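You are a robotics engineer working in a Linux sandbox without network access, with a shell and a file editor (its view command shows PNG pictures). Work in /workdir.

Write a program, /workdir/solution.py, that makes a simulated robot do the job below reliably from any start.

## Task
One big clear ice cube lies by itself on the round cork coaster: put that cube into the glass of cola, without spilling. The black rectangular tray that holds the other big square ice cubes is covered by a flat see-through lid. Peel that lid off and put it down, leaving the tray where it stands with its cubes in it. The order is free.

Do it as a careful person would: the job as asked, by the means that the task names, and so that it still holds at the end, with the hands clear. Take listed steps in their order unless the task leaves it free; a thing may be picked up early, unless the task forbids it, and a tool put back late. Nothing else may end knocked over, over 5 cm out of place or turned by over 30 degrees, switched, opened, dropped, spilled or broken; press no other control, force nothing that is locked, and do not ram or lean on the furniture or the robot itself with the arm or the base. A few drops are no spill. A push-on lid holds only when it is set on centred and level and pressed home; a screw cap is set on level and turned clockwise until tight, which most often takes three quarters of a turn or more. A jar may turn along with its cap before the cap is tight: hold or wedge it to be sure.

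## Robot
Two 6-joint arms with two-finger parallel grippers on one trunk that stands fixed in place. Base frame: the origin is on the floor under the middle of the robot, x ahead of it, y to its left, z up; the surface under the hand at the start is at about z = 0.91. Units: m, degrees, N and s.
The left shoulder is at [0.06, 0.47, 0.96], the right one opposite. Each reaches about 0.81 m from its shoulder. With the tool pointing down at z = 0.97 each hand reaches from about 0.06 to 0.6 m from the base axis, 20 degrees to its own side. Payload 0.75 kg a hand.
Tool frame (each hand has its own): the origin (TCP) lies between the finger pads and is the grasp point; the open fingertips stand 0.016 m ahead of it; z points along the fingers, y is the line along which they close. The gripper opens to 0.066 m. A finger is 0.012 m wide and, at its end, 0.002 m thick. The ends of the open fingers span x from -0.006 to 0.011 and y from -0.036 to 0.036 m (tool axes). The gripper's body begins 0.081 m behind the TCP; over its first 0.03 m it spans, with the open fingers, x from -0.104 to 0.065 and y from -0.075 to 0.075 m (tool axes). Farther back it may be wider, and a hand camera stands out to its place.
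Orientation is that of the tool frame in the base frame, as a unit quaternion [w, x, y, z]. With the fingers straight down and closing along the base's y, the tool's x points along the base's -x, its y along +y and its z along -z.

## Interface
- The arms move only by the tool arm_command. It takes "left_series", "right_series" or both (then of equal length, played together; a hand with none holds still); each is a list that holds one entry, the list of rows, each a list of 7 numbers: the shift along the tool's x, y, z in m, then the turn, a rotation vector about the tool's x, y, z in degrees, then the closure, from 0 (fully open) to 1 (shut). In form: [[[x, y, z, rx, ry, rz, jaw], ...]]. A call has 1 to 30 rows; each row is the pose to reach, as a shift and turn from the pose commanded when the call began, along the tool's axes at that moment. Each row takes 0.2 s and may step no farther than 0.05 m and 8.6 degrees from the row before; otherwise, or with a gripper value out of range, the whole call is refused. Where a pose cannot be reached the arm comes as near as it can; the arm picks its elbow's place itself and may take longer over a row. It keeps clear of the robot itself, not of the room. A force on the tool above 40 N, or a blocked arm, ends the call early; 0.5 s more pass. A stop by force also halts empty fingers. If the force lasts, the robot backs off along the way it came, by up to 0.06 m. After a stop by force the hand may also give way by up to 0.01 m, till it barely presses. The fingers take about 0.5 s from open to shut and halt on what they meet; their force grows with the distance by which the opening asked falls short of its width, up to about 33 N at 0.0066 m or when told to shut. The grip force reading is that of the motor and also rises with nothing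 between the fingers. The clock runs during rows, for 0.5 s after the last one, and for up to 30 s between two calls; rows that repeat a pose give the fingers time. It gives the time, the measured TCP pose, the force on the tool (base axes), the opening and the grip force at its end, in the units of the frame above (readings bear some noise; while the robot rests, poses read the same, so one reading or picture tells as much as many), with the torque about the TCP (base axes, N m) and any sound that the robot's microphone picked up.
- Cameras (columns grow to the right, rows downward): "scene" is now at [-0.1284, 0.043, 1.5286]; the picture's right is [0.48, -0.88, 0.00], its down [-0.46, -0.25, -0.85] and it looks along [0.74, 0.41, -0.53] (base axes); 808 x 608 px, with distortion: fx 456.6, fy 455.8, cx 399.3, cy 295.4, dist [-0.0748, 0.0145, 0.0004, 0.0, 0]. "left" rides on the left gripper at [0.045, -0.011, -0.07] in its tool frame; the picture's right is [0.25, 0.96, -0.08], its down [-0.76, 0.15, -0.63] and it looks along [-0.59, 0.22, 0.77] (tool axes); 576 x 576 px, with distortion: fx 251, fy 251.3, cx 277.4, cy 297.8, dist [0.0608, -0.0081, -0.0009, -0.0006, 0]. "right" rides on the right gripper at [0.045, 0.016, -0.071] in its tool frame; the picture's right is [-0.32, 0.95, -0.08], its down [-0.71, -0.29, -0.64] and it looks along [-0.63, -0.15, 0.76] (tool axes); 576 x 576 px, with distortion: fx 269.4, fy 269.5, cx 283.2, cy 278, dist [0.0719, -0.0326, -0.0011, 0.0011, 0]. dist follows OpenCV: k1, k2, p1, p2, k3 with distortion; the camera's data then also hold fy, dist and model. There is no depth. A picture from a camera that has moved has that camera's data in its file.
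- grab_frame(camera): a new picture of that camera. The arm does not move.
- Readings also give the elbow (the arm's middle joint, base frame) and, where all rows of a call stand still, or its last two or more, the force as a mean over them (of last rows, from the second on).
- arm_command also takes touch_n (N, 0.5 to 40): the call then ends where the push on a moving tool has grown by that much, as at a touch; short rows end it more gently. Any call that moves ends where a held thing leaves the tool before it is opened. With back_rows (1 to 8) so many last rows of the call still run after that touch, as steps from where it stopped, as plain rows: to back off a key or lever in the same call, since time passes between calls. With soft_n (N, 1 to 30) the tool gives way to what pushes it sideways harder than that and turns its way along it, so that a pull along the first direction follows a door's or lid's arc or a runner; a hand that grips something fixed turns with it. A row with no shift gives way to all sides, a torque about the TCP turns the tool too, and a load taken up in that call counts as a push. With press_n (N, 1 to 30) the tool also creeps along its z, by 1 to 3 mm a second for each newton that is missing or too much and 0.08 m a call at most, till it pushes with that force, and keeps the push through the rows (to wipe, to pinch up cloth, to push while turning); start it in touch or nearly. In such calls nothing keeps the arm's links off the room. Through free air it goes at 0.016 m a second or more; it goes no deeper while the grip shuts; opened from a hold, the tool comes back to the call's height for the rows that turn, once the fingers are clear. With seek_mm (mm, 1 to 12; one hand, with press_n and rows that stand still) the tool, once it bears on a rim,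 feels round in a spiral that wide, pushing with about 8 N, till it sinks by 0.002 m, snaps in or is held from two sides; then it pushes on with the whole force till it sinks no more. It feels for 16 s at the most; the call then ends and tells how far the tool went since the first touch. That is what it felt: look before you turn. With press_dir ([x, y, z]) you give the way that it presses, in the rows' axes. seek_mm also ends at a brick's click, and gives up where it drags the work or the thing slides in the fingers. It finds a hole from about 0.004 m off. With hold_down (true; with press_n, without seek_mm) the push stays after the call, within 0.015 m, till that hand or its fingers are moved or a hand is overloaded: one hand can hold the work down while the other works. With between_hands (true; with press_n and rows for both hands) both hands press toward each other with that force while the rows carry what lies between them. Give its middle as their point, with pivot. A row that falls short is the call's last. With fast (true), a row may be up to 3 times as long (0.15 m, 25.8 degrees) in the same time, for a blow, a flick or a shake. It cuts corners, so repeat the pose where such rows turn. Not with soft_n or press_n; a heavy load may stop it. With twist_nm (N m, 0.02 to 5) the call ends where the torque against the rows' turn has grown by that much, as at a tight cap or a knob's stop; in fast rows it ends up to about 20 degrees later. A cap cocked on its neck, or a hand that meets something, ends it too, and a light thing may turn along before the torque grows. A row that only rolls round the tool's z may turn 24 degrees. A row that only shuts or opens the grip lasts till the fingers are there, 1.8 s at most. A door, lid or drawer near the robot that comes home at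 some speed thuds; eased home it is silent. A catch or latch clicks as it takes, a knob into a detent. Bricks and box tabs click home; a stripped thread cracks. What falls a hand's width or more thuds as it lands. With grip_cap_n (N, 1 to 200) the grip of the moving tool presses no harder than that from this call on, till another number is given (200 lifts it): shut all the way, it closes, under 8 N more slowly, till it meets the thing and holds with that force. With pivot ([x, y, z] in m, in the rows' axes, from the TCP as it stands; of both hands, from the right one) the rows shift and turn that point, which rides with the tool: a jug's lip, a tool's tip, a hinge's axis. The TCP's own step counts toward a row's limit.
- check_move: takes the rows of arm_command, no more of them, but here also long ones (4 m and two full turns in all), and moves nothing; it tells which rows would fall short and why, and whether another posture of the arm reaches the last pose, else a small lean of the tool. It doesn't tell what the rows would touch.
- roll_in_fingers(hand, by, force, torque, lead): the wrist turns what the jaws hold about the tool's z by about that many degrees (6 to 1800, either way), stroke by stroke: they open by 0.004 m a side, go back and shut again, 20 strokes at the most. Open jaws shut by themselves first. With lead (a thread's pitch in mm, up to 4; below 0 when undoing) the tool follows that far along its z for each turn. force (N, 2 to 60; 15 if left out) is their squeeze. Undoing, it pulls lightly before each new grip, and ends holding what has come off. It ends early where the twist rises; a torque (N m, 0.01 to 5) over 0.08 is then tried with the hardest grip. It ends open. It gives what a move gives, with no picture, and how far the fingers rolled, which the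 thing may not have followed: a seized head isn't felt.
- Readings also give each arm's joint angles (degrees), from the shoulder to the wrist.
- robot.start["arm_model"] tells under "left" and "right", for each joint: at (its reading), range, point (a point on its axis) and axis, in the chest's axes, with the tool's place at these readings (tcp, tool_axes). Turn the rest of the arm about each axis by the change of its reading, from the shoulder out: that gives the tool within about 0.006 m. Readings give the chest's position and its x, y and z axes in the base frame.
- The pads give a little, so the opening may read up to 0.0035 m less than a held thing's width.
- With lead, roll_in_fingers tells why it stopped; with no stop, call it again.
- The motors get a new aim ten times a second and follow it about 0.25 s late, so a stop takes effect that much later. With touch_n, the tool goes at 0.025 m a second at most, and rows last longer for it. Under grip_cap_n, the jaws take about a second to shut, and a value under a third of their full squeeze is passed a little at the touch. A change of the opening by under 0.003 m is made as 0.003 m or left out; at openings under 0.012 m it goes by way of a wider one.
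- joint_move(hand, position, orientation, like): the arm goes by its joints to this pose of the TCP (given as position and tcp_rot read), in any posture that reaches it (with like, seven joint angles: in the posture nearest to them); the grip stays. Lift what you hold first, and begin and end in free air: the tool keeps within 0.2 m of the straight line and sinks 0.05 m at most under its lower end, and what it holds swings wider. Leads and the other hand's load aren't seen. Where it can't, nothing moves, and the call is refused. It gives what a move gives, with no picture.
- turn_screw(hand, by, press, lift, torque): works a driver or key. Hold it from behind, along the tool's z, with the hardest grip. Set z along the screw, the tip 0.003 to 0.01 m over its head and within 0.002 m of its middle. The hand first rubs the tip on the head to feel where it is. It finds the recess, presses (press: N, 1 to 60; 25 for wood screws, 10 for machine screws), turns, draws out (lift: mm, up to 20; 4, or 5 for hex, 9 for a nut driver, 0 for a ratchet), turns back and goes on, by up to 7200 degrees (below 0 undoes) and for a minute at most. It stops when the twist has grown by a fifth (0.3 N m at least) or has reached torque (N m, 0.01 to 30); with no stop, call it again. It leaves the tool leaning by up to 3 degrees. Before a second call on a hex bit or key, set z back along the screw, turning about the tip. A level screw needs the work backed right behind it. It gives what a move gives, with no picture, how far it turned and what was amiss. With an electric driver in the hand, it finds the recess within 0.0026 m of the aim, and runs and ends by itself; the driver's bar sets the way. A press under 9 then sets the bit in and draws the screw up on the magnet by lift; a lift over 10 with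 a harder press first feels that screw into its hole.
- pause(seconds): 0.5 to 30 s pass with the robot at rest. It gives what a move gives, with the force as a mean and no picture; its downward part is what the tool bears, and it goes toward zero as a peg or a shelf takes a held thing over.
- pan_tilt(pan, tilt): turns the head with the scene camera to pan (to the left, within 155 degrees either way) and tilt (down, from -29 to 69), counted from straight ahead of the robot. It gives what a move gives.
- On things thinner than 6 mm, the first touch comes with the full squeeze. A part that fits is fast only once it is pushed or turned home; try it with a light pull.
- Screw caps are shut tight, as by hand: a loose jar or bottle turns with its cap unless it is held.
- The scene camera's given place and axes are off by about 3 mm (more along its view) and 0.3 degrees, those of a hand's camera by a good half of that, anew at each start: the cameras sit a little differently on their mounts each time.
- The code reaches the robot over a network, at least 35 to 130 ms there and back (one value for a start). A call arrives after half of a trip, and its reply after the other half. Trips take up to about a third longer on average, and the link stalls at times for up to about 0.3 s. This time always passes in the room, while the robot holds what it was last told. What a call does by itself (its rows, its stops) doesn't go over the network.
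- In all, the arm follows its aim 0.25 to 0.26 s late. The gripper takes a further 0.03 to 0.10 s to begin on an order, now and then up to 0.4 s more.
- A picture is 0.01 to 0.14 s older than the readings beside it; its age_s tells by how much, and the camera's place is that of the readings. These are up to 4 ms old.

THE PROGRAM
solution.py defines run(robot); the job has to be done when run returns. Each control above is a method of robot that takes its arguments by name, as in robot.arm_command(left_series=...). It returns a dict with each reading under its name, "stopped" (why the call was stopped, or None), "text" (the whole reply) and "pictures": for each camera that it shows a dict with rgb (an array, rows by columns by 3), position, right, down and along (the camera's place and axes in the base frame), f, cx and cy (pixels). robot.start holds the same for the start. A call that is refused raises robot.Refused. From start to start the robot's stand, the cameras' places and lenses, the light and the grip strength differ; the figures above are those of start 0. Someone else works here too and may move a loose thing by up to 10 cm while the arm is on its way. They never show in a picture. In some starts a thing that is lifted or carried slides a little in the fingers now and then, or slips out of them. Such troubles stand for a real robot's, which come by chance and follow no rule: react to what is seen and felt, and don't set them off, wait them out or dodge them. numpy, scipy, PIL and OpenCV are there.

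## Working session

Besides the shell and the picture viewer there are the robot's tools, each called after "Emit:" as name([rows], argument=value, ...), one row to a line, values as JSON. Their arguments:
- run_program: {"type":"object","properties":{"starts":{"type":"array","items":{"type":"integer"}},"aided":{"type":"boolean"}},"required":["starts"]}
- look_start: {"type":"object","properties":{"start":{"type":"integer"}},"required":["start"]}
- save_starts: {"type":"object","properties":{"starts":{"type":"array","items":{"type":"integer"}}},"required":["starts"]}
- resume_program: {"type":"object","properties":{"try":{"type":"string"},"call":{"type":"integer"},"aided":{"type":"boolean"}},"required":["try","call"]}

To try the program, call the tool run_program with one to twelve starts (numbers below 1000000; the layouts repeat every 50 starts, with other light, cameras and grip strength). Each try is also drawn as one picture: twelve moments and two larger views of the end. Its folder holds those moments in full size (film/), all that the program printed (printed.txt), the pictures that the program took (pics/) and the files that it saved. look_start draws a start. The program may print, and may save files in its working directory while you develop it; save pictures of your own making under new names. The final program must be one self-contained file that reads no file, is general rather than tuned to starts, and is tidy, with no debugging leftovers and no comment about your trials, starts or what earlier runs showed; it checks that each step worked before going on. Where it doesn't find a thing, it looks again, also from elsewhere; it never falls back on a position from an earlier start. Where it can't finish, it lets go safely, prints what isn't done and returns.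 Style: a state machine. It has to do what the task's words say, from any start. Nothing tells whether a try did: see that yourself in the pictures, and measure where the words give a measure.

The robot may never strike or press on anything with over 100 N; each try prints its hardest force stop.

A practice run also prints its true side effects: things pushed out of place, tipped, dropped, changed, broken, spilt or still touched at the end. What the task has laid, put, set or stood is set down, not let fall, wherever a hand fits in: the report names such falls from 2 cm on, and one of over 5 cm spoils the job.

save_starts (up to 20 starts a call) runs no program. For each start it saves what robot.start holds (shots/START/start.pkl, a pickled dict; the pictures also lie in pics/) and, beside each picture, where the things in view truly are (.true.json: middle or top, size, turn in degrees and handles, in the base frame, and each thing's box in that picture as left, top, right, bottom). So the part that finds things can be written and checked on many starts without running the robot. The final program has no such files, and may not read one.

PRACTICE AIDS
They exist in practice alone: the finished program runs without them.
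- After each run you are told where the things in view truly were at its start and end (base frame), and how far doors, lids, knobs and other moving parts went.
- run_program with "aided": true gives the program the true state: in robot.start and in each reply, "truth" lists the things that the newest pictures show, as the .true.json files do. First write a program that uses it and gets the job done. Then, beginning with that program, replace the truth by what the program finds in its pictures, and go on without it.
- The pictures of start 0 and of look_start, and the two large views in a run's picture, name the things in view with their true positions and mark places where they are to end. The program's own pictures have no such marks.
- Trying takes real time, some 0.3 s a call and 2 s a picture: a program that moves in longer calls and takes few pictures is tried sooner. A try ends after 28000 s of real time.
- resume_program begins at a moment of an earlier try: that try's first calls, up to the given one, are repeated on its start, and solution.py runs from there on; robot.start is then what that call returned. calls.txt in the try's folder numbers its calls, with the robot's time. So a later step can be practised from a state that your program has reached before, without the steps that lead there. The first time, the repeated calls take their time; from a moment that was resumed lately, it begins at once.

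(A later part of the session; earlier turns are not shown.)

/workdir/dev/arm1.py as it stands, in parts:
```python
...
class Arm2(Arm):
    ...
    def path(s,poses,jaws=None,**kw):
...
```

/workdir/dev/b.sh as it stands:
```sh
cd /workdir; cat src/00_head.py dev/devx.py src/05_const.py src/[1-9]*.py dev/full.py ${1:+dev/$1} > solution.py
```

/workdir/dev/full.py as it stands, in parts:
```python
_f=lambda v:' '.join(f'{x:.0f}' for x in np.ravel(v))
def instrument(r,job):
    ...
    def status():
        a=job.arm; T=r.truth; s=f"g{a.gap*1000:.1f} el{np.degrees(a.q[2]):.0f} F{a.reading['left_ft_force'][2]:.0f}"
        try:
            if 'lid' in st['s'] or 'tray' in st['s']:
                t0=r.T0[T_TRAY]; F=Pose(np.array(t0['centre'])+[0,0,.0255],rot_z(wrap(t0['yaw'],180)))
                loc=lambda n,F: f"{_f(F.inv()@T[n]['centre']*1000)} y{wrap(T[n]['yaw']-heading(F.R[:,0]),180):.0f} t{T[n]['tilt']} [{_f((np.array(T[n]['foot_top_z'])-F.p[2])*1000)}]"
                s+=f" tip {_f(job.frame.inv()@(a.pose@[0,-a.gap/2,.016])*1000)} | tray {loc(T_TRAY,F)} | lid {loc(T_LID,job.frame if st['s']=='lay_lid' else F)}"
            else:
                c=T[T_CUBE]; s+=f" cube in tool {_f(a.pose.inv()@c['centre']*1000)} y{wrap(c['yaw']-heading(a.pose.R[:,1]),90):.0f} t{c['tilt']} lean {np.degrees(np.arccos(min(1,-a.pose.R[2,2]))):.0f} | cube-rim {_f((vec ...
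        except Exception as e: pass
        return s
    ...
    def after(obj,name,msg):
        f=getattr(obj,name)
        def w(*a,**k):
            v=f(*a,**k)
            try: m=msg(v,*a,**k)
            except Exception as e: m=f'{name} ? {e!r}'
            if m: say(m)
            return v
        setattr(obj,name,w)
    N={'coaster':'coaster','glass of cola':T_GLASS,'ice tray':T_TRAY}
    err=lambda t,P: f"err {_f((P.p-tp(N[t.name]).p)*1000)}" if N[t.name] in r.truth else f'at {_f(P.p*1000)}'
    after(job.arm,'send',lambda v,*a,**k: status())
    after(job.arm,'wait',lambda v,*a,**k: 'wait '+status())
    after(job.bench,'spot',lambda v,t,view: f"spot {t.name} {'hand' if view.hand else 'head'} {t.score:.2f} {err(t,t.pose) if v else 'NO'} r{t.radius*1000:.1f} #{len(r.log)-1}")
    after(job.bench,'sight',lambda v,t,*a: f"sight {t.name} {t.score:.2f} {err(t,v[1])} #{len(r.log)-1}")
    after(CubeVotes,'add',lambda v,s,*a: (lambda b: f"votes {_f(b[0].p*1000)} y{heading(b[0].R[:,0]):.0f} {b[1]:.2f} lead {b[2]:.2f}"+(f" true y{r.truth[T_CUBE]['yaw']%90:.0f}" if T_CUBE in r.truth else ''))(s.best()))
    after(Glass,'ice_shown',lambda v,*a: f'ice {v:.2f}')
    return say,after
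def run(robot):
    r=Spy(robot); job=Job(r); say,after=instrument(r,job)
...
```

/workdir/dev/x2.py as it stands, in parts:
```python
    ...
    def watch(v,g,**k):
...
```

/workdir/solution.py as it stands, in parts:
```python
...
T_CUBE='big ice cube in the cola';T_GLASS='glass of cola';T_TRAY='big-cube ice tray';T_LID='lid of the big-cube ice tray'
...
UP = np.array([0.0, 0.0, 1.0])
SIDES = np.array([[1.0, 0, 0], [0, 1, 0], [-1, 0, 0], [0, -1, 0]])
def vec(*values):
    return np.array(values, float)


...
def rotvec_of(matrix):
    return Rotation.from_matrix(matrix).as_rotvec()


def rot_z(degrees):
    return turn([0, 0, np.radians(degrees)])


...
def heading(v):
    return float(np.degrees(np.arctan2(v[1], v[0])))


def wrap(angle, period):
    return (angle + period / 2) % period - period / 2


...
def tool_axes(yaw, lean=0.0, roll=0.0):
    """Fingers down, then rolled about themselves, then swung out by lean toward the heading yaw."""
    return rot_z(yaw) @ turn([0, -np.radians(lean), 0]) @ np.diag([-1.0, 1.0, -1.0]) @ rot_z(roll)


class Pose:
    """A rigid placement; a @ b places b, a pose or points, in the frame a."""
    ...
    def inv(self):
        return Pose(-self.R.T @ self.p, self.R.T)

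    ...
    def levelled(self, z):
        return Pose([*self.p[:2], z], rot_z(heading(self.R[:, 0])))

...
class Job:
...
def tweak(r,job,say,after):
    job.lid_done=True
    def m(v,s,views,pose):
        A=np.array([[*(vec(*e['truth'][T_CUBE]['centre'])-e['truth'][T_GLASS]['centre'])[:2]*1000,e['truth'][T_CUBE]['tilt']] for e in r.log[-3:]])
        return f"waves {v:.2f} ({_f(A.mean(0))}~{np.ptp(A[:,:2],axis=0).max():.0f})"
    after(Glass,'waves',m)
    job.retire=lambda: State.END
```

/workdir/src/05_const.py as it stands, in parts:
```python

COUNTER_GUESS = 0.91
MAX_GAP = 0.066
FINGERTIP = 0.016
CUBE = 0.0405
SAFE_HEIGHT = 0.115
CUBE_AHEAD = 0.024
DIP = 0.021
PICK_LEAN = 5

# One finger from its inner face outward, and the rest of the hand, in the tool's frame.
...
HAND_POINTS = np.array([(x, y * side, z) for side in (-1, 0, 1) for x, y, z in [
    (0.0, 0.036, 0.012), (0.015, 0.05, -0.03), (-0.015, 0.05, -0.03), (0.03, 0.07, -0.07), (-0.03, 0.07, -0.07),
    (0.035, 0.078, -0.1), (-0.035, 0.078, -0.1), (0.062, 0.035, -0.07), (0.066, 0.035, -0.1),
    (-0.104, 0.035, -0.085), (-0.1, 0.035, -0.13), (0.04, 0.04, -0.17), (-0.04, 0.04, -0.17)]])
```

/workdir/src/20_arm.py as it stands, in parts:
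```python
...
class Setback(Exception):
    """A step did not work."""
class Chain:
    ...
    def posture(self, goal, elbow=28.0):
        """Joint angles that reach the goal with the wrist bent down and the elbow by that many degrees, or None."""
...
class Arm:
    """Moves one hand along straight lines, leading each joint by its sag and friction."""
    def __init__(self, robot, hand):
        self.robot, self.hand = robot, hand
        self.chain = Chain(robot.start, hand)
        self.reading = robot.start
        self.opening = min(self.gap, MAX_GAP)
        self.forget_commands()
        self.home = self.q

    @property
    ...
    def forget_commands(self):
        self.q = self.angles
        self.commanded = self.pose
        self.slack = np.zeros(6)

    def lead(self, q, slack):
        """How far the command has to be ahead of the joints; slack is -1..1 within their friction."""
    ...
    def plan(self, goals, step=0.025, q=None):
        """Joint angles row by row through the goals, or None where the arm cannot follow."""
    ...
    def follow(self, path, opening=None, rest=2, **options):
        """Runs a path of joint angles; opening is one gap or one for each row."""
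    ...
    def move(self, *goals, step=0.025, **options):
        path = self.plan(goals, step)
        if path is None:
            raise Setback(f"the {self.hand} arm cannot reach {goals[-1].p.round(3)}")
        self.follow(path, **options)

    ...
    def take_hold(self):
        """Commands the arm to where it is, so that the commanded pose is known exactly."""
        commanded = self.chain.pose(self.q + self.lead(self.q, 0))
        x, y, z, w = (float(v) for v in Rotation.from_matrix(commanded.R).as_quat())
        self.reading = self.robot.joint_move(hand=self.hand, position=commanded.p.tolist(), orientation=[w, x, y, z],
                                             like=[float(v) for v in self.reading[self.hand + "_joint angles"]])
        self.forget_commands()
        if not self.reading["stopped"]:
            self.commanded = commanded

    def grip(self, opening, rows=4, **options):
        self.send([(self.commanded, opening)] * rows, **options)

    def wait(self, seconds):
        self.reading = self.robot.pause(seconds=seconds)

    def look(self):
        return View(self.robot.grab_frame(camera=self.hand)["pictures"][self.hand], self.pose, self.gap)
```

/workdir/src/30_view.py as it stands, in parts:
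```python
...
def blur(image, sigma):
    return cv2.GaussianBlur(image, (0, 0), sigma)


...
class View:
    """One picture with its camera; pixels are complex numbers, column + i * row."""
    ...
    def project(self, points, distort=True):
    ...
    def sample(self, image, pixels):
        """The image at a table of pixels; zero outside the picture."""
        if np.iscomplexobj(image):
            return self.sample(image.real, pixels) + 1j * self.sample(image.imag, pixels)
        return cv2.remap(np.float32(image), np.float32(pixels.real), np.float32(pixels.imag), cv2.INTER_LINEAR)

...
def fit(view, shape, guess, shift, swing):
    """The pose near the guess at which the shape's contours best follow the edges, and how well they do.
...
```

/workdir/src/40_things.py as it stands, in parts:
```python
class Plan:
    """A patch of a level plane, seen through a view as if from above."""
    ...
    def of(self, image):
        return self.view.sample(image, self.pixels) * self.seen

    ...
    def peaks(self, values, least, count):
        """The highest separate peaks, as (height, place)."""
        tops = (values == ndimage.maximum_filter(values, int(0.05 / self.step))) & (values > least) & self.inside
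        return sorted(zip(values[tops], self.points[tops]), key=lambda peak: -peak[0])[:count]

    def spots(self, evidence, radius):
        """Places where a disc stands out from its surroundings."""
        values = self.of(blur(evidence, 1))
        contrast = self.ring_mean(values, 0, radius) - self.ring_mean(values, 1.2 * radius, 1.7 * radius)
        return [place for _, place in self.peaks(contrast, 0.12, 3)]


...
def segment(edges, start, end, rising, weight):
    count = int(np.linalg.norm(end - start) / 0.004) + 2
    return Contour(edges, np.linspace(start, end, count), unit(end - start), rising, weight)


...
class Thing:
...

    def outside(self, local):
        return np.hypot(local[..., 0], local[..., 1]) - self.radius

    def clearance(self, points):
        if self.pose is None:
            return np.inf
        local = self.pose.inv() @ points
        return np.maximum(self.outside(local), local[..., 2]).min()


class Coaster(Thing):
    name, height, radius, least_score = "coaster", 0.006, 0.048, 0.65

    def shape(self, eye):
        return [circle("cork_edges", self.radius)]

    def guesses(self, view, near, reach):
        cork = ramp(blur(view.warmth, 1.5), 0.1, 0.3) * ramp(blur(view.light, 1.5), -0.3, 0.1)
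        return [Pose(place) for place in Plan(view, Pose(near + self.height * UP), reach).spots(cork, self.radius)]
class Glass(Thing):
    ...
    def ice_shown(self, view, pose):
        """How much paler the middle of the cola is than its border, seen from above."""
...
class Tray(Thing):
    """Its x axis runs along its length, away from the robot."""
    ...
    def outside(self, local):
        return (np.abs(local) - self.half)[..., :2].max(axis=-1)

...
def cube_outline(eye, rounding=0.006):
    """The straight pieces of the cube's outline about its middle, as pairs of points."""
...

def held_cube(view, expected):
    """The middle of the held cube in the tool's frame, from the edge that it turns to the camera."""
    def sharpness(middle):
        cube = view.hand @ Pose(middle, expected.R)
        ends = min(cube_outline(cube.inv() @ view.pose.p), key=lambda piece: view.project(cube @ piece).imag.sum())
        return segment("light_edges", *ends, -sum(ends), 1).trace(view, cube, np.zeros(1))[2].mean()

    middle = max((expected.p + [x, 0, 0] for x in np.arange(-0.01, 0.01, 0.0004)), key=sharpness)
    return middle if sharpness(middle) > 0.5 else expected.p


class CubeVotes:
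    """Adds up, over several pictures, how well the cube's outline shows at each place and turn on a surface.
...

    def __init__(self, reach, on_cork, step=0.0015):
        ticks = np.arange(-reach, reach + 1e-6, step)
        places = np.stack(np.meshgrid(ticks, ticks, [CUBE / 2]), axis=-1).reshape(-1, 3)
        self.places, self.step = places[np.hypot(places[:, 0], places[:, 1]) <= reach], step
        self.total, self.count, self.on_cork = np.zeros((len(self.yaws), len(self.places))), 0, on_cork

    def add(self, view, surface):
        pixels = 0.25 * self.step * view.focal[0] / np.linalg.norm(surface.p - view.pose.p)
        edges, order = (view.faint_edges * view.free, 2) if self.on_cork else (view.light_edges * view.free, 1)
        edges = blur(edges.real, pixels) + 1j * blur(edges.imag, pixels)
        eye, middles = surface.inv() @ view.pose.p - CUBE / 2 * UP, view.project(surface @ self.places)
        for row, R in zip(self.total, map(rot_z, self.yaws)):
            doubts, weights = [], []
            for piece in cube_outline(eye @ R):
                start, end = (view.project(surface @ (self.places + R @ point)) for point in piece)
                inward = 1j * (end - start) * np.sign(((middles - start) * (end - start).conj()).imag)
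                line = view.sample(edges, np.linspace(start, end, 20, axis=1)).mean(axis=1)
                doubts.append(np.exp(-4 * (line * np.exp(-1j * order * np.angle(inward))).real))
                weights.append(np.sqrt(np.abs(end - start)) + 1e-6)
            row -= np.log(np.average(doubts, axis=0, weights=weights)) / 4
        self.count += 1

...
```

View /workdir/pics/z.png

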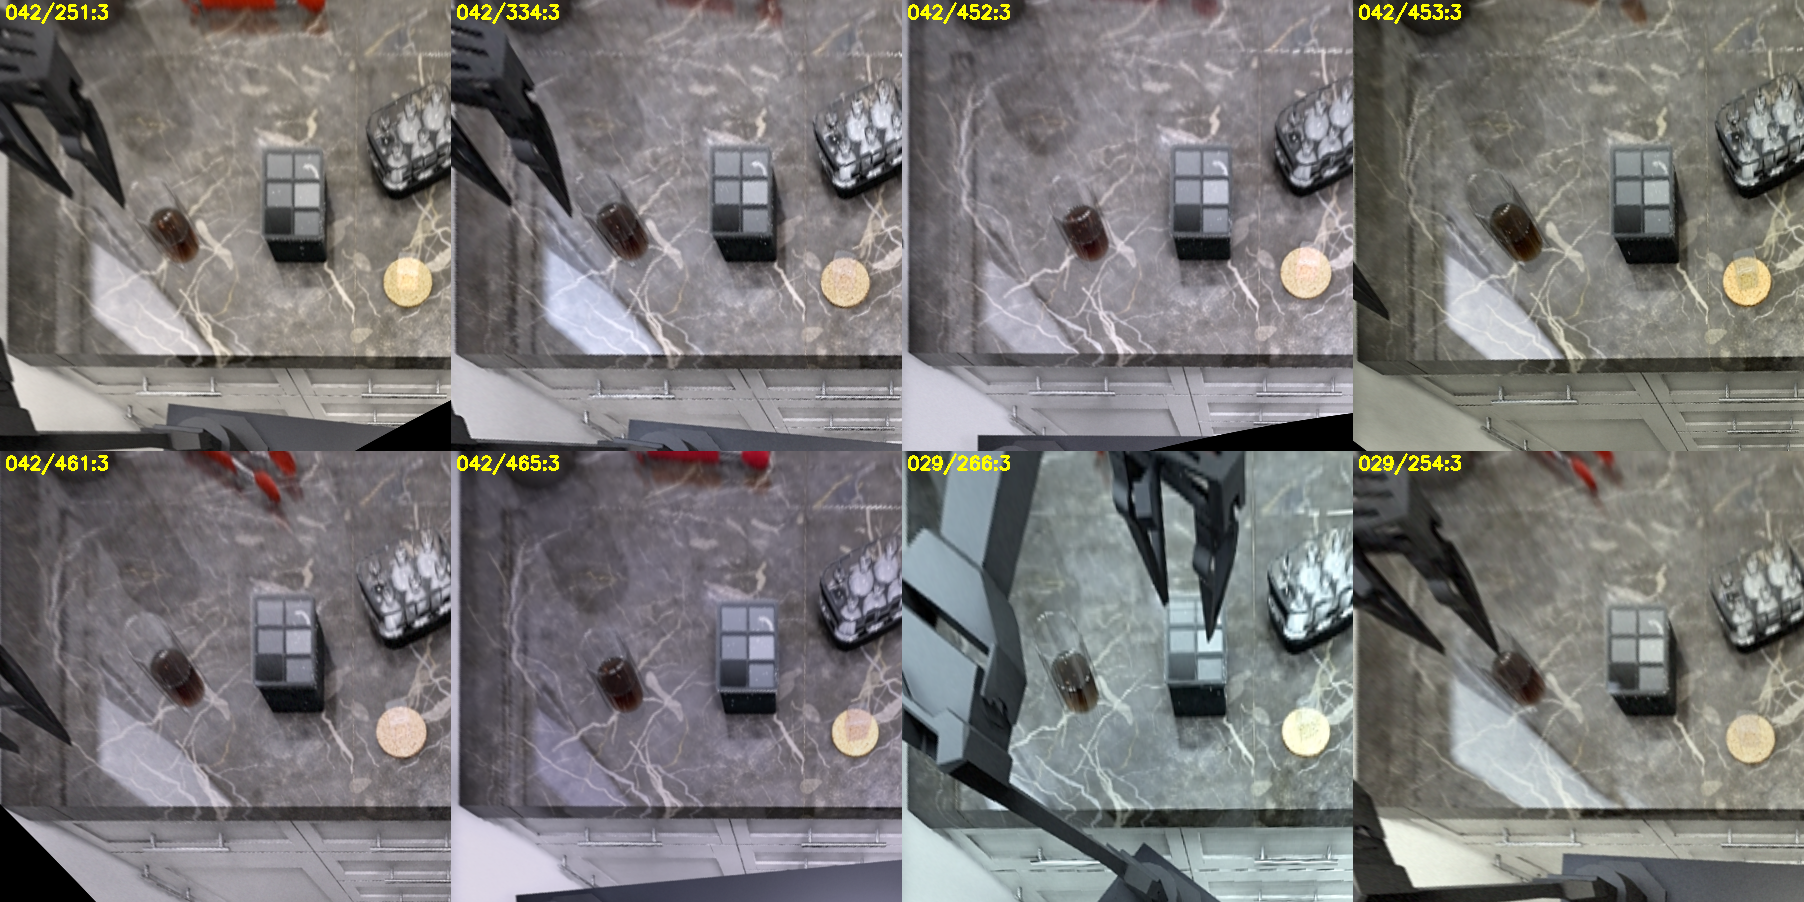

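```bash
cd /workdir && cp -r src dev/src_v1 && python - <<'E'
def sub(p,*pairs):
    s=open(p).read()
    for a,b in pairs:
        assert s.count(a)==1,(p,a)
        s=s.replace(a,b)
    open(p,'w').write(s)
sub('src/05_const.py',('''COUNTER_GUESS = 0.91
MAX_GAP = 0.066
FINGERTIP = 0.016
CUBE = 0.0405
SAFE_HEIGHT = 0.115
CUBE_AHEAD = 0.024
DIP = 0.021
PICK_LEAN = 5
''','''COUNTER_GUESS = 0.91  # until the cameras have measured it
SAFE_HEIGHT = 0.115   # over the counter
MAX_GAP = 0.066
FINGERTIP = 0.016     # ahead of the TCP
CUBE = 0.0405
CUBE_AHEAD = 0.019    # the middle of the held cube, ahead of the TCP
'''))
sub('src/20_arm.py',("        self.home = self.q\n",""),
("        self.reading = robot.start\n","        self.reading = robot.start\n"),
('''        self.commanded = self.pose
        self.slack = np.zeros(6)
''','''        self.slack = np.zeros(6)
        self.commanded = self.chain.pose(self.q + self.lead(self.q, self.slack))
'''),
('''        commanded = self.chain.pose(self.q + self.lead(self.q, 0))
''','''        self.forget_commands()
        commanded = self.commanded
'''))
sub('src/30_view.py',('''    def spots(self, evidence, radius):''','''    def spots(self, evidence, radius, least=0.12, count=3):'''),
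("self.peaks(contrast, 0.12, 3)","self.peaks(contrast, least, count)"))
sub('src/40_things.py',
('''    def outside(self, local):
        return (np.abs(local) - self.half)[..., :2].max(axis=-1)
''','''    def outside(self, local):
        return (np.abs(local) - self.half)[..., :2].max(axis=-1)

    def match(self, view, guesses, doubt=0.008):
        """A fit may be off by a whole cell, so its neighbours are tried too."""
        pose = super().match(view, guesses, doubt)
        if pose is None or self.score > self.least_score + 0.2:
            return pose
        return super().match(view, [pose] + [pose @ Pose(0.0515 * way) for way in SIDES], min(doubt, 0.008))

    def inspect(self, view, pose):
        """How black the chinks of each cell are (the lid greys them), and how many cells are pale with ice."""
        plans = [Plan(view, pose @ Pose(cell), 0.025, 0.001) for cell in self.cells]
        light = np.ma.array([plan.of(blur(view.light, 0.5)) for plan in plans], mask=[plan.seen < 1 for plan in plans])
        light = light.reshape(len(plans), -1)
        light = (light - np.ma.median(light)).filled(0)
        return -np.percentile(light, 2, axis=1), int(np.sum(np.median(light, axis=1) > -0.6))
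'''),
('''def held_cube(view, expected):''','''class Cube(Thing):
    """The cube where it lies off the coaster."""
    name, height, radius, least_score, twist = "ice cube", CUBE, 0.7 * CUBE, 0.4, 5.0
    middle = Pose([0, 0, -CUBE / 2])

    def shape(self, eye):
        return [segment("light_edges", *(self.middle @ ends), -sum(ends), 1)
                for ends in cube_outline(eye - self.middle.p)]

    def guesses(self, view, near, reach):
        poses = []
        for faint in (False, True):
            votes = CubeVotes(reach / 2, faint, 0.0025)
            votes.add(view, Pose(near))
            poses.append(Pose(near - self.middle.p) @ votes.best()[0])
        return poses


def held_cube(view, expected):'''),
("def __init__(self, reach, on_cork, step=0.0015):","def __init__(self, reach, faint, step=0.0015):"),
("self.total, self.count, self.on_cork = np.zeros((len(self.yaws), len(self.places))), 0, on_cork","self.total, self.count, self.faint = np.zeros((len(self.yaws), len(self.places))), 0, faint"),
("if self.on_cork else","if self.faint else"))
E
cat > src/50_bench.py <<'E'


# ---------------------------------------------------------------- the workplace

class Bench:
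    """What is known of the counter, and the ways to look and move over it. The left arm works, the right watches."""

    def __init__(self, robot):
        self.robot = robot
        self.arm, self.watcher = Arm(robot, "left"), Arm(robot, "right")
        self.things = self.tray, self.glass, self.coaster = Tray(), Glass(), Coaster()
        self.counter = COUNTER_GUESS
        self.overviews = []

    def foot(self, point):
        return vec(*point[:2], self.counter)

    @property
    def middle(self):
        return self.foot(self.arm.chain.shoulder + vec(0.4, -0.15, 0))

    def bearing(self, point):
        return heading(point - self.arm.chain.shoulder)

    def clearance(self, points, ignore=None):
        return min(thing.clearance(points) for thing in self.things if thing is not ignore)

    def head_view(self):
        return View(self.robot.grab_frame(camera="scene")["pictures"]["scene"])

    def overview(self):
        self.park(self.arm)
        self.overviews.append(self.head_view())
        return self.overviews[-1]

    def outlooks(self):
        """One view of the counter after another."""
        yield self.overview()
        yield self.arm.look()
        pan, tilt = self.robot.start["head pan, tilt"]
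        for turned in (pan - 20, pan + 20):
            self.robot.pan_tilt(pan=turned, tilt=42)
            view = self.head_view()
            self.robot.pan_tilt(pan=pan, tilt=tilt)
            yield view
        for bearing in [self.bearing(thing.pose.p) for thing in self.things if thing.pose] + [-20, -45]:
            self.park(self.arm, bearing, 20)
            yield self.arm.look()
            yield self.head_view()

    def survey(self, *needed):
        """Finds the things anew, looking on from elsewhere until the needed ones have been seen."""
        unseen = list(self.things)
        for view in self.outlooks():
            unseen = [thing for thing in unseen if not self.spot(thing, view)]
            if not set(unseen) & set(needed):
                return
        for thing in needed:
            if thing.pose is None:
                raise Setback(f"the {thing.name} is nowhere to be seen")

    def spot(self, thing, view):
        """Looks for a thing all over a distant view. The tray's size tells the height of the counter."""
        pose = thing.match(view, thing.guesses(view, self.middle, 0.6), 0.025)
        if pose is None or thing.score < thing.least_score + 0.07:
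            return False
        if thing is self.tray and view.hand is None and abs(pose.p[2] - thing.height - COUNTER_GUESS) < 0.025:
            self.counter = pose.p[2] - thing.height
        scale = (self.counter + thing.height - view.pose.p[2]) / (pose.p[2] - view.pose.p[2])
        if abs(scale - 1) > 0.15:
            return False
        if thing is self.coaster and view.hand is None:
            thing.radius *= scale
        thing.pose = Pose(view.pose.p + scale * (pose.p - view.pose.p), pose.R).levelled(self.counter + thing.height)
        return True

    def sight(self, thing, guess=None):
        """A close view and the thing's pose in it. That pose shares the errors of the hand's readings."""
        view = self.arm.look()
        pose = guess and thing.match(view, [guess])
        if not pose or thing.score < thing.least_score + 0.1:
            around = thing.guesses(view, thing.pose.p - thing.height * UP, 0.14)
            pose = thing.match(view, [pose or thing.pose] + around)
        if not pose:
            raise Setback(f"the {thing.name} is not where it seemed to be")
        if np.linalg.norm(pose.p - thing.pose.p) > 0.035:
            thing.pose = pose.levelled(thing.pose.p[2])
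        return view, pose

    def newcomers(self):
        """The tops of cube-sized things that have turned up on the counter or the tray since the first overview."""
        view = self.overview()
        change = np.minimum(np.abs(blur(view.light - self.overviews[0].light, 1.5)), 0.2)
        change *= cv2.erode(np.minimum(view.light, self.overviews[0].light), np.ones((5, 5))) > -1.2
        places = []
        for place in Plan(view, Pose(self.middle + CUBE / 2 * UP), 0.6).spots(change, 0.6 * CUBE, 0.015, 8):
            ray = view.pose.p - place
            higher = place + self.tray.height * ray / ray[2]
            if self.tray.clearance(self.foot(higher)) < 0:
                places.append(higher + CUBE / 2 * UP)
            elif self.glass.clearance(place) > 0 and self.coaster.clearance(self.foot(place) - CUBE * UP) > -CUBE / 2:
                places.append(place + CUBE / 2 * UP)
        return places

    def bare_share(self, points, views):
        """The share of a table of points that any of the views shows as plain grey counter."""
        bare = [view.sample((view.light > -0.9) & (np.abs(view.warmth) < 0.3), view.project(points)) for view in views]
        return np.max(bare, axis=0).mean()

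    def easiest(self, options, route, ignore=None):
        """Of (cost, choice) pairs the best choice whose route the hand can follow, clear of the things."""
        least, best = np.inf, None
        for cost, choice in sorted(options, key=lambda option: option[0]):
            if cost >= least:
                break
            poses = route(choice)
            room = self.clearance(np.concatenate([pose @ HAND_POINTS for pose in poses]), ignore)
            if room < 0.005:
                continue
            postures = list(itertools.takewhile(lambda q: q is not None, map(self.arm.chain.posture, poses)))
            if len(postures) == len(poses):
                cost += max(0, 50 - np.degrees(min(q[2] for q in postures))) + 1000 * max(0, 0.025 - room)
                if cost < least:
                    least, best = cost, choice
        if best is None:
            raise Setback("the hand has no way to get there")
        return best

    def travel(self, arm, goal, hanging=0.03, **options):
        """Goes to the goal by the joints, with the shoulder raised so that the hand passes over everything."""
        end = arm.chain.posture(goal)
        if end is None:
            raise Setback(f"the {arm.hand} arm cannot reach {goal.p.round(3)}")

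        def raised(q):
            while q[1] > arm.chain.limits[1, 0]:
                pose = arm.chain.pose(q)
                if min((pose @ HAND_POINTS)[:, 2].min(), pose.p[2] - hanging) > self.counter + SAFE_HEIGHT:
                    break
                q = q - vec(0, 0.01, 0, 0, 0, 0)
            return q

        arm.swing(*map(raised, np.linspace(arm.q, end, 5)), end, **options)

    def park(self, arm, bearing=0.0, lean=0.0):
        """Folds an arm up over the counter, out of the way of the other one and of the head camera."""
        place = arm.chain.shoulder + rot_z(bearing) @ vec(0.22 + 0.003 * lean, 0, 0.2)
        self.travel(arm, Pose(place, tool_axes(bearing, lean)))


class TrayWatch:
    """The right hand's camera, posted beside the tray to tell when one end of it leaves the counter."""

    def __init__(self, bench):
        self.arm, self.tray = bench.watcher, bench.tray
        self.resting = self.latest = None
        tray = self.tray.pose
        for place in np.linspace(tray @ vec(-0.03, -0.23, 0.15), self.arm.chain.shoulder + vec(0.25, 0, 0.2), 25):
            post = Pose(place, tool_axes(heading(tray.p - place), 38))
            if self.arm.chain.posture(post, elbow=45) is not None:
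                bench.travel(self.arm, post)
                break

    def note_rest(self):
        view = self.arm.look()
        pose = self.tray.match(view, [self.latest or self.tray.pose], 0.012)
        self.resting = self.latest = pose and fit(view, self.tray.grid, pose, 0.004, 1.5)[0]

    def pitch(self):
        """Degrees by which the near end has risen, or None where the tray is out of sight."""
        if self.resting is None:
            return None
        self.latest = fit(self.arm.look(), self.tray.grid, self.latest, 0.004, 1.5)[0]
        return np.degrees(rotvec_of(self.resting.R.T @ self.latest.R)[1])
E
cat > src/60_job.py <<'E'


# ---------------------------------------------------------------- the job

# Ways of the lower fingertip: mm along the tray and above its top, and the hand's lean in degrees.
LID_SIGHTS = [(-140, 100, 55), (-120, 45, 55), (-112, -5, 55)]
LID_PEEL = [(-58, 30, 55), (-47, 38, 52), (-35, 42, 50), (-35, 50, 50), (-35, 55, 50), (-35, 59, 50), (-18, 61, 50),
            (0, 63, 50), (0, 70, 50), (0, 75, 50), (0, 80, 50), (0, 85, 50), (0, 90, 50), (2, 96, 50), (5, 102, 52),
            (9, 108, 55), (15, 114, 58), (24, 120, 62), (34, 127, 66), (42, 136, 70), (45, 148, 70), (45, 165, 70)]
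# The same about the place on the counter where the lid is to lie.
LID_LAY = [(10, 170, 52), (10, 135, 50), (0, 110, 48), (-25, 85, 45), (-50, 55, 43), (-65, 30, 40), (-72, 18, 38)]
LID_LEAVE = [(-75, 14, 25), (-82, 16, 20), (-100, 50, 20)]


def lip_pose(frame, x, z, lean, gap=0.0):
    """The hand with one finger over the other and the lower one's tip at x, z (mm) of the frame."""
    R = tool_axes(0, lean, 90)
    return frame @ Pose(vec(x, 0, z) / 1000 - R @ [0, -gap / 2, FINGERTIP], R)


def pointing(point, R, back):
    """The hand with these axes, that far back from a point."""
    return Pose(point - back * R[:, 2], R)


class State(Enum):
    BEGIN = auto()
    CHOOSE = auto()
    FIND_CUBE = auto()
    SEEK_CUBE = auto()
    TAKE_CUBE = auto()
    FIND_GLASS = auto()
    RELEASE_CUBE = auto()
    CALM_COLA = auto()
    CHECK_GLASS = auto()
    FIND_TRAY = auto()
    CATCH_LID = auto()
    PEEL_LID = auto()
    LAY_LID = auto()
    CHECK_TRAY = auto()
    BACK_OFF = auto()
    LET_GO = auto()
    RETIRE = auto()
    END = auto()


AFTER_SETBACK = {State.BACK_OFF: State.CHOOSE, State.LET_GO: State.RETIRE, State.RETIRE: State.END}


class Job:
    """The state machine. Each state is the method of its name, which returns the next state or raises Setback."""

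    def __init__(self, robot):
        self.robot, self.bench = robot, Bench(robot)
        self.arm = self.bench.arm
        self.cube_tries, self.lid_tries = 5, 4
        self.cube_done = self.lid_off = self.lid_laid = False
        self.stray = None                # the cube, once it is looked for off the coaster
        self.seen = self.votes = None    # the latest sight of the coaster or the stray cube
        self.grasp = self.held = None    # the hand where it took the cube, and the cube in the hand
        self.rim = self.axes = None      # the latest sight of the glass, and the hand's axes over it
        self.top = self.watch = None     # the latest sight of the tray
        self.covered = None              # the tray's place, chinks and cubes before the lid is touched

    def run(self):
        state = State.BEGIN
        while state is not State.END:
            try:
                state = getattr(self, state.name.lower())()
            except (Setback, self.robot.Refused) as trouble:
                print(f"{state.name}: {trouble}")
                state = AFTER_SETBACK.get(state, State.BACK_OFF)
        if not self.cube_done:
            print("Not done: the ice cube is not in the cola.")
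        if not self.lid_laid:
            print(f"Not done: the lid is not {'put down' if self.lid_off else 'peeled off'}.")

    def begin(self):
        self.arm.take_hold()
        self.bench.watcher.take_hold()
        self.bench.park(self.bench.watcher)
        return State.CHOOSE

    def choose(self):
        bench = self.bench
        if not self.cube_done and self.cube_tries > 0:
            self.cube_tries -= 1
            if self.held and not self.holds_cube():
                return State.CHECK_GLASS
            bench.survey(bench.coaster, bench.glass)
            return State.FIND_GLASS if self.holds_cube() else State.FIND_CUBE
        if not self.lid_laid and self.lid_tries > 0 and not self.holds_cube():
            self.lid_tries -= 1
            if not self.lid_off:
                bench.survey(bench.tray)
                return State.FIND_TRAY
            if self.holds_lid():
                return State.LAY_LID
        return State.LET_GO

    # ------------------------------------------------------------ the cube

    def holds_cube(self):
        return abs(self.arm.gap - CUBE) < 0.004 and self.arm.opening < self.arm.gap - 0.0015

    def see_cube(self):
        """The cube's pose by one more picture, and whether that is beyond doubt."""
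        before = self.seen
        view, self.seen = self.bench.sight(self.stray or self.bench.coaster, before)
        shift = np.inf if before is None else np.linalg.norm(self.seen.p - before.p)
        if self.stray:
            return self.seen @ self.stray.middle, shift < 0.012
        if shift > 0.025:
            self.votes = CubeVotes(0.036, True)
        self.votes.add(view, self.seen)
        cube, score, lead = self.votes.best()
        return self.seen @ cube, self.votes.count > 1 and score > 0.2 and lead > 0.16 / self.votes.count

    def close_in(self, middle):
        """Looks for the cube at a place from ever nearer and from both sides; tells whether it is there."""
        bench, self.seen = self.bench, None
        for swing, back in ((0, 0.1), (0, 0.06), (25, 0.06), (-25, 0.06)):
            options = [(lean + abs(yaw - swing), tool_axes(bench.bearing(middle) + yaw, lean))
                       for lean in range(5, 66, 5) for yaw in (swing, swing / 2)]
            R = bench.easiest(options, lambda axes: [pointing(middle, axes, back)], bench.coaster)
            if self.seen is None:
                bench.travel(self.arm, pointing(middle, R, back), opening=MAX_GAP)
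            else:
                self.arm.move(pointing(middle, R, back))
            cube, certain = self.see_cube()
            if certain:
                return True
            middle = cube.p if self.stray else self.seen.p + CUBE / 2 * UP
        return False

    def find_cube(self):
        self.stray = None
        return State.TAKE_CUBE if self.close_in(self.bench.coaster.pose.p + CUBE / 2 * UP) else State.SEEK_CUBE

    def seek_cube(self):
        self.stray = Cube()
        for top in self.bench.newcomers()[:4]:
            self.stray.pose = Pose(top)
            with suppress(Setback):
                if self.close_in(top - CUBE / 2 * UP):
                    return State.TAKE_CUBE
        raise Setback("the ice cube is nowhere to be seen")

    def take_cube(self):
        """Takes the cube by two faces, as upright as the arm allows; skewed fingers turn it as they close."""
        arm, bench = self.arm, self.bench
        cube = self.seen @ (self.stray.middle if self.stray else self.votes.best()[0])
        tilt = cube.R @ rot_z(-heading(cube.R[:, 0]))
        bearing = bench.bearing(cube.p)
        nearest = wrap(heading(cube.R[:, 0]) - bearing, 90)
        options = [(lean + 4 * skew + 0.1 * abs(face), tilt @ tool_axes(bearing + face - np.sign(face) * skew, lean))
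                   for face in (nearest - 90, nearest, nearest + 90)
                   for skew in range(0, 25, 4) for lean in range(5, 61, 5)]
        R = bench.easiest(options, lambda axes: [pointing(cube.p, axes, back) for back in (0.07, 0.012)], bench.coaster)
        arm.move(pointing(cube.p, R, 0.07), pointing(cube.p, R, 0.06))
        again, _ = self.see_cube()
        if np.linalg.norm(again.p - cube.p) > 0.025:
            raise Setback("the ice cube has been moved")
        self.grasp = pointing(again.p, R, CUBE_AHEAD)
        arm.move(pointing(again.p, R, 0.045), self.grasp, step=0.008)
        arm.grip(0, rows=5, grip_cap_n=12)
        if not self.holds_cube():
            raise Setback("the fingers did not close on the cube's faces")
        self.held = Pose([0, 0, CUBE_AHEAD], R.T @ tilt @ rot_z(heading(R[:, 1])))
        arm.move(pointing(again.p + 0.015 * UP, R, CUBE_AHEAD + 0.01), step=0.008)
        return State.FIND_GLASS

    def over_glass(self, height, point=(0, 0, FINGERTIP)):
        """The hand with a point of the tool that high over the middle of the rim."""
        return Pose(self.rim.p + height * UP - self.axes @ point, self.axes)

    def find_glass(self):
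        arm, bench, glass = self.arm, self.bench, self.bench.glass
        self.rim, before = glass.pose, None
        for height in (0.06, 0.035, 0.035, 0.035):
            ends = [self.rim.p + z * UP for z in (height, -0.04)]
            options = [(1.5 * lean, tool_axes(bench.bearing(self.rim.p), lean)) for lean in range(0, 51, 3)]
            self.axes = bench.easiest(options, lambda axes: [pointing(end, axes, CUBE_AHEAD) for end in ends], glass)
            if before is None:
                bench.travel(arm, self.over_glass(height, self.held.p), hanging=0.045)
            else:
                arm.move(self.over_glass(height, self.held.p), step=0.012)
            if not self.holds_cube():
                raise Setback("the cube has slipped out of the fingers")
            view, self.rim = bench.sight(glass, before)
            if before and np.linalg.norm(before.p - self.rim.p) < 0.008:
                self.held.p = held_cube(view, self.held)
                return State.RELEASE_CUBE
            before = self.rim
        raise Setback("the views of the glass do not agree")

    def steady_cube(self, *gaps):
        """The fingers go through these gaps, hold the cube down until the cola is calm, and let it up slowly."""
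        arm = self.arm
        down = [arm.q] + arm.plan([self.over_glass(-0.04)], 0.014)
        arm.follow([arm.q] * len(gaps) + down, [*gaps] + [0.012] * len(down), rest=12, grip_cap_n=200)
        arm.move(self.over_glass(-0.004), step=0.0013)

    def release_cube(self):
        """Left to itself, a cube this big can go on rocking until the cola slops over, so it is steadied at once."""
        arm = self.arm
        arm.move(*(self.over_glass(height, self.held.p) for height in (0.03, -0.017)), step=0.005)
        arm.grip(arm.gap - 0.0025, rows=1)
        self.steady_cube(CUBE + 0.0055, 0.012)
        return State.CALM_COLA

    def calm_cola(self):
        calm = 0
        for _ in range(8):
            waves = self.bench.glass.waves([self.arm.look() for _ in range(3)], self.rim)
            calm = calm + 1 if waves < 0.04 else 0
            if calm == 2:
                break
            if waves > 0.4:
                self.steady_cube()
            time.sleep(0.3)
        self.arm.move(self.over_glass(0.015), step=0.008)
        return State.CHECK_GLASS

    def check_glass(self):
        glass, self.held = self.bench.glass, None
        self.bench.travel(self.arm, self.over_glass(0.04))
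        self.arm.grip(MAX_GAP, rows=1)
        view = self.arm.look()
        self.cube_done = glass.ice_shown(view, glass.match(view, [self.rim]) or self.rim) > 0.9
        return State.CHOOSE

    # ------------------------------------------------------------ the lid

    def holds_lid(self):
        return self.arm.opening == 0 and 0.0008 < self.arm.gap < 0.0036

    def view_tray(self):
        """The tray's place, the blackness of its chinks and the number of cubes in it."""
        bench = self.bench
        bench.travel(self.arm, lip_pose(bench.tray.pose, *LID_SIGHTS[0], MAX_GAP), opening=MAX_GAP, grip_cap_n=200)
        view, self.top = bench.sight(bench.tray)
        return (self.top.p, *bench.tray.inspect(view, self.top))

    def find_tray(self):
        shown = self.view_tray()
        self.covered = self.covered or shown
        if np.sum(shown[1] > self.covered[1] + 0.4) >= 5:
            self.lid_off = True
            return State.CHOOSE
        self.watch = TrayWatch(self.bench)
        return State.CATCH_LID

    def tip(self, x, z):
        return lip_pose(self.top, x, z, 55, 0.03)

    def catch_lid(self):
        """The lower finger slides up the tray's end wall and past its flange, taking the lid's lip along."""
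        arm, bench = self.arm, self.bench
        for wall in (-79, -77, -80):
            for sight in LID_SIGHTS[1:]:
                arm.move(lip_pose(self.top, *sight, MAX_GAP), opening=MAX_GAP)
                before, self.top = self.top, bench.sight(bench.tray, self.top)[1]
                if np.linalg.norm(before.p - self.top.p) > 0.025:
                    raise Setback("the tray has been moved")
            arm.move(self.tip(-100, -15), opening=0.03, step=0.008)
            self.watch.note_rest()
            arm.move(self.tip(wall, -15), step=0.003)
            for more in range(5):
                arm.move(self.tip(wall - 0.5 * more, 15 + 3 * more), step=0.001, rest=5)
                if (self.watch.pitch() or 0) < 2.2:
                    break
            for _ in range(2):
                arm.move(self.tip(-67, 10), opening=0.03, step=0.003)
                arm.move(lip_pose(self.top, -66, 16, 55), opening=0, rest=4)
                if arm.gap < 0.0036:
                    break
            if self.holds_lid():
                return State.PEEL_LID
            arm.move(self.tip(-67, 10), opening=0.03, rest=3)
            arm.move(self.tip(-72, 4), self.tip(-105, 4), step=0.004)
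        raise Setback("the lid's lip does not come between the fingers")

    def peel_lid(self):
        """Pulls the lid up and over in small steps, and waits for it to give wherever the tray begins to rise."""
        arm, patience = self.arm, 400
        for waypoint in LID_PEEL:
            arm.move(lip_pose(self.top, *waypoint), step=0.002)
            for _ in range(15):
                if not self.holds_lid():
                    raise Setback("the lid has slipped out of the fingers")
                pitch = self.watch.pitch()
                if pitch is None:
                    arm.wait(15)
                if abs(pitch or 0) < 3 or patience <= 0:
                    break
                arm.wait(6)
                patience -= 6
        self.lid_off = True
        return State.LAY_LID

    def lid_place(self):
        """A frame on bare counter, on the arm's side of the tray, in which the lid can be laid."""
        bench = self.bench
        views = [bench.overviews[-1], bench.head_view()]
        sheet = np.array([[(x, y, 0) for x in np.linspace(-0.1, 0.13, 24)] for y in np.linspace(-0.065, 0.065, 14)])
        options = []
        for x, y, swing in itertools.product(np.arange(-0.06, 0.13, 0.02), np.arange(0.14, 0.43, 0.02), (-25, 0, 25)):
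            middle = bench.foot(bench.tray.pose @ vec(x, y, 0))
            place = Pose(middle, rot_z(bench.bearing(middle) + swing))
            room = bench.clearance(place @ sheet)
            if room > 0.02:
                cost = 100 * np.hypot(x, y) + 0.2 * abs(swing) + 500 * max(0, 0.05 - room)
                options.append((cost + 60 * (1 - bench.bare_share(place @ sheet, views)), place))
        return bench.easiest(options, lambda frame: [lip_pose(frame, *point) for point in LID_LAY + LID_LEAVE])

    def lay_down(self, place):
        """Sets the hanging lid on its far edge, draws it out flat and slips the lower finger from under it."""
        arm = self.arm
        self.bench.travel(arm, lip_pose(place, *LID_LAY[0]), hanging=0.15, step=0.05)
        if not self.holds_lid():
            raise Setback("the lid has slipped out of the fingers")
        arm.move(*(lip_pose(place, *point) for point in LID_LAY[1:]), step=0.006)
        arm.move(lip_pose(place, *LID_LAY[-1], 0.024), opening=0.024, step=0.004, rest=3)
        arm.move(*(lip_pose(place, *point, 0.024) for point in LID_LEAVE), step=0.004)

    def lay_lid(self):
        self.lay_down(self.lid_place())
        self.arm.grip(0, rows=1)
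        if self.holds_lid():
            raise Setback("the lid clings to the fingers")
        self.lid_laid = True
        return State.CHECK_TRAY

    def check_tray(self):
        place, _, cubes = self.view_tray()
        if np.linalg.norm(place - self.covered[0]) > 0.05:
            print("The tray no longer stands where it stood.")
        if cubes < self.covered[2]:
            print("Not all of the cubes are to be seen in the tray.")
        return State.CHOOSE

    # ------------------------------------------------------------ leaving

    def back_off(self):
        arm = self.arm
        arm.take_hold()
        self.bench.watcher.take_hold()
        self.lid_off = self.lid_laid or self.lid_off and self.holds_lid()
        if not self.holds_cube() and not self.lid_off:
            arm.grip(min(arm.gap + 0.008, MAX_GAP), rows=1)
        arm.move(arm.aim @ Pose([0, 0, -0.04]), step=0.008)
        return State.CHOOSE

    def let_go(self):
        """What is still in the hand goes back to where it was taken from."""
        arm = self.arm
        if self.holds_cube():
            clear = self.grasp @ Pose([0, 0, -0.04])
            self.bench.travel(arm, clear, hanging=0.045)
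            arm.move(self.grasp, step=0.005)
            arm.grip(MAX_GAP, rows=1)
            arm.move(clear, step=0.008)
            return State.CHOOSE
        if self.holds_lid():
            self.lay_down(self.top)
        return State.RETIRE

    def retire(self):
        self.bench.park(self.bench.watcher)
        self.bench.park(self.arm)
        return State.END


def run(robot):
    Job(robot).run()
E
python - <<'E'
p='/workdir/dev/full.py'; s=open(p).read()
s=s.replace("job.frame.inv()","(st.get('place') if st['s']=='lay_lid' else job.top).inv()").replace("job.frame if","st.get('place') if")
s=s.replace("N={'coaster':'coaster',","N={'ice cube':T_CUBE,'coaster':'coaster',")
s=s.replace("    return say,after\n","""    def m(v,s,views,pose):
        if T_CUBE not in r.truth: return f"waves {v:.2f}"
        A=np.array([[*(vec(*e['truth'][T_CUBE]['centre'])-e['truth'][T_GLASS]['centre'])[:2]*1000,e['truth'][T_CUBE]['tilt']] for e in r.log[-3:]])
        return f"waves {v:.2f} ({_f(A.mean(0))}~{np.ptp(A[:,:2],axis=0).max():.0f})"
    after(Glass,'waves',m)
    after(Tray,'inspect',lambda v,*a: f'inspect {np.round(v[0],1)} {v[1]}')
    after(TrayWatch,'pitch',lambda v,s: f'pitch {v and round(v,1)} #{len(r.log)-1}')
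    after(TrayWatch,'note_rest',lambda v,s: f'rest {s.tray.score:.2f} {s.resting and err(s.tray,s.resting)} #{len(r.log)-1}')
    after(job,'lid_place',lambda v: (st.update(place=v),f'place {_f(job.bench.tray.pose.inv()@v.p*1000)} y{heading(v.R[:,0]):.0f}')[1])
    after(job.bench,'newcomers',lambda v: 'new '+' | '.join(_f(p*1000) for p in v)+f" true {r.truth.get(T_CUBE,{}).get('centre')} #{len(r.log)-1}")
    after(job,'retire',lambda v: job.bench.head_view() and 'end')
    return say,after
""")
open(p,'w').write(s)
E
cat > dev/x4.py <<'E'
def tweak(r,job,say,after):
    job.lid_laid=True; job.retire=lambda: State.END
    rng=np.random.default_rng(r.n); drops=list(rng.uniform(.25,.6,2)); fg=job.find_glass
    def f():
        if not drops: return fg()
        a=job.arm; fol=a.follow; k=drops.pop()
        def cut(path,**o):
            a.follow=fol; n=int(len(path)*(.15+k)); fol(path[:n+2],opening=[0]*n+[.046]*2); raise Setback('dropped on purpose')
        a.follow=cut; return fg()
    job.find_glass=f
E
sh dev/b.sh; python -m pyflakes solution.py 2>&1 | head
```

```text
python3.13: No module named pyflakesTraceback (most recent call last):
  File "<stdin>", line 33, in <module>
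  File "<stdin>", line 4, in sub
AssertionError: ('src/30_view.py', '    def spots(self, evidence, radius):')
```

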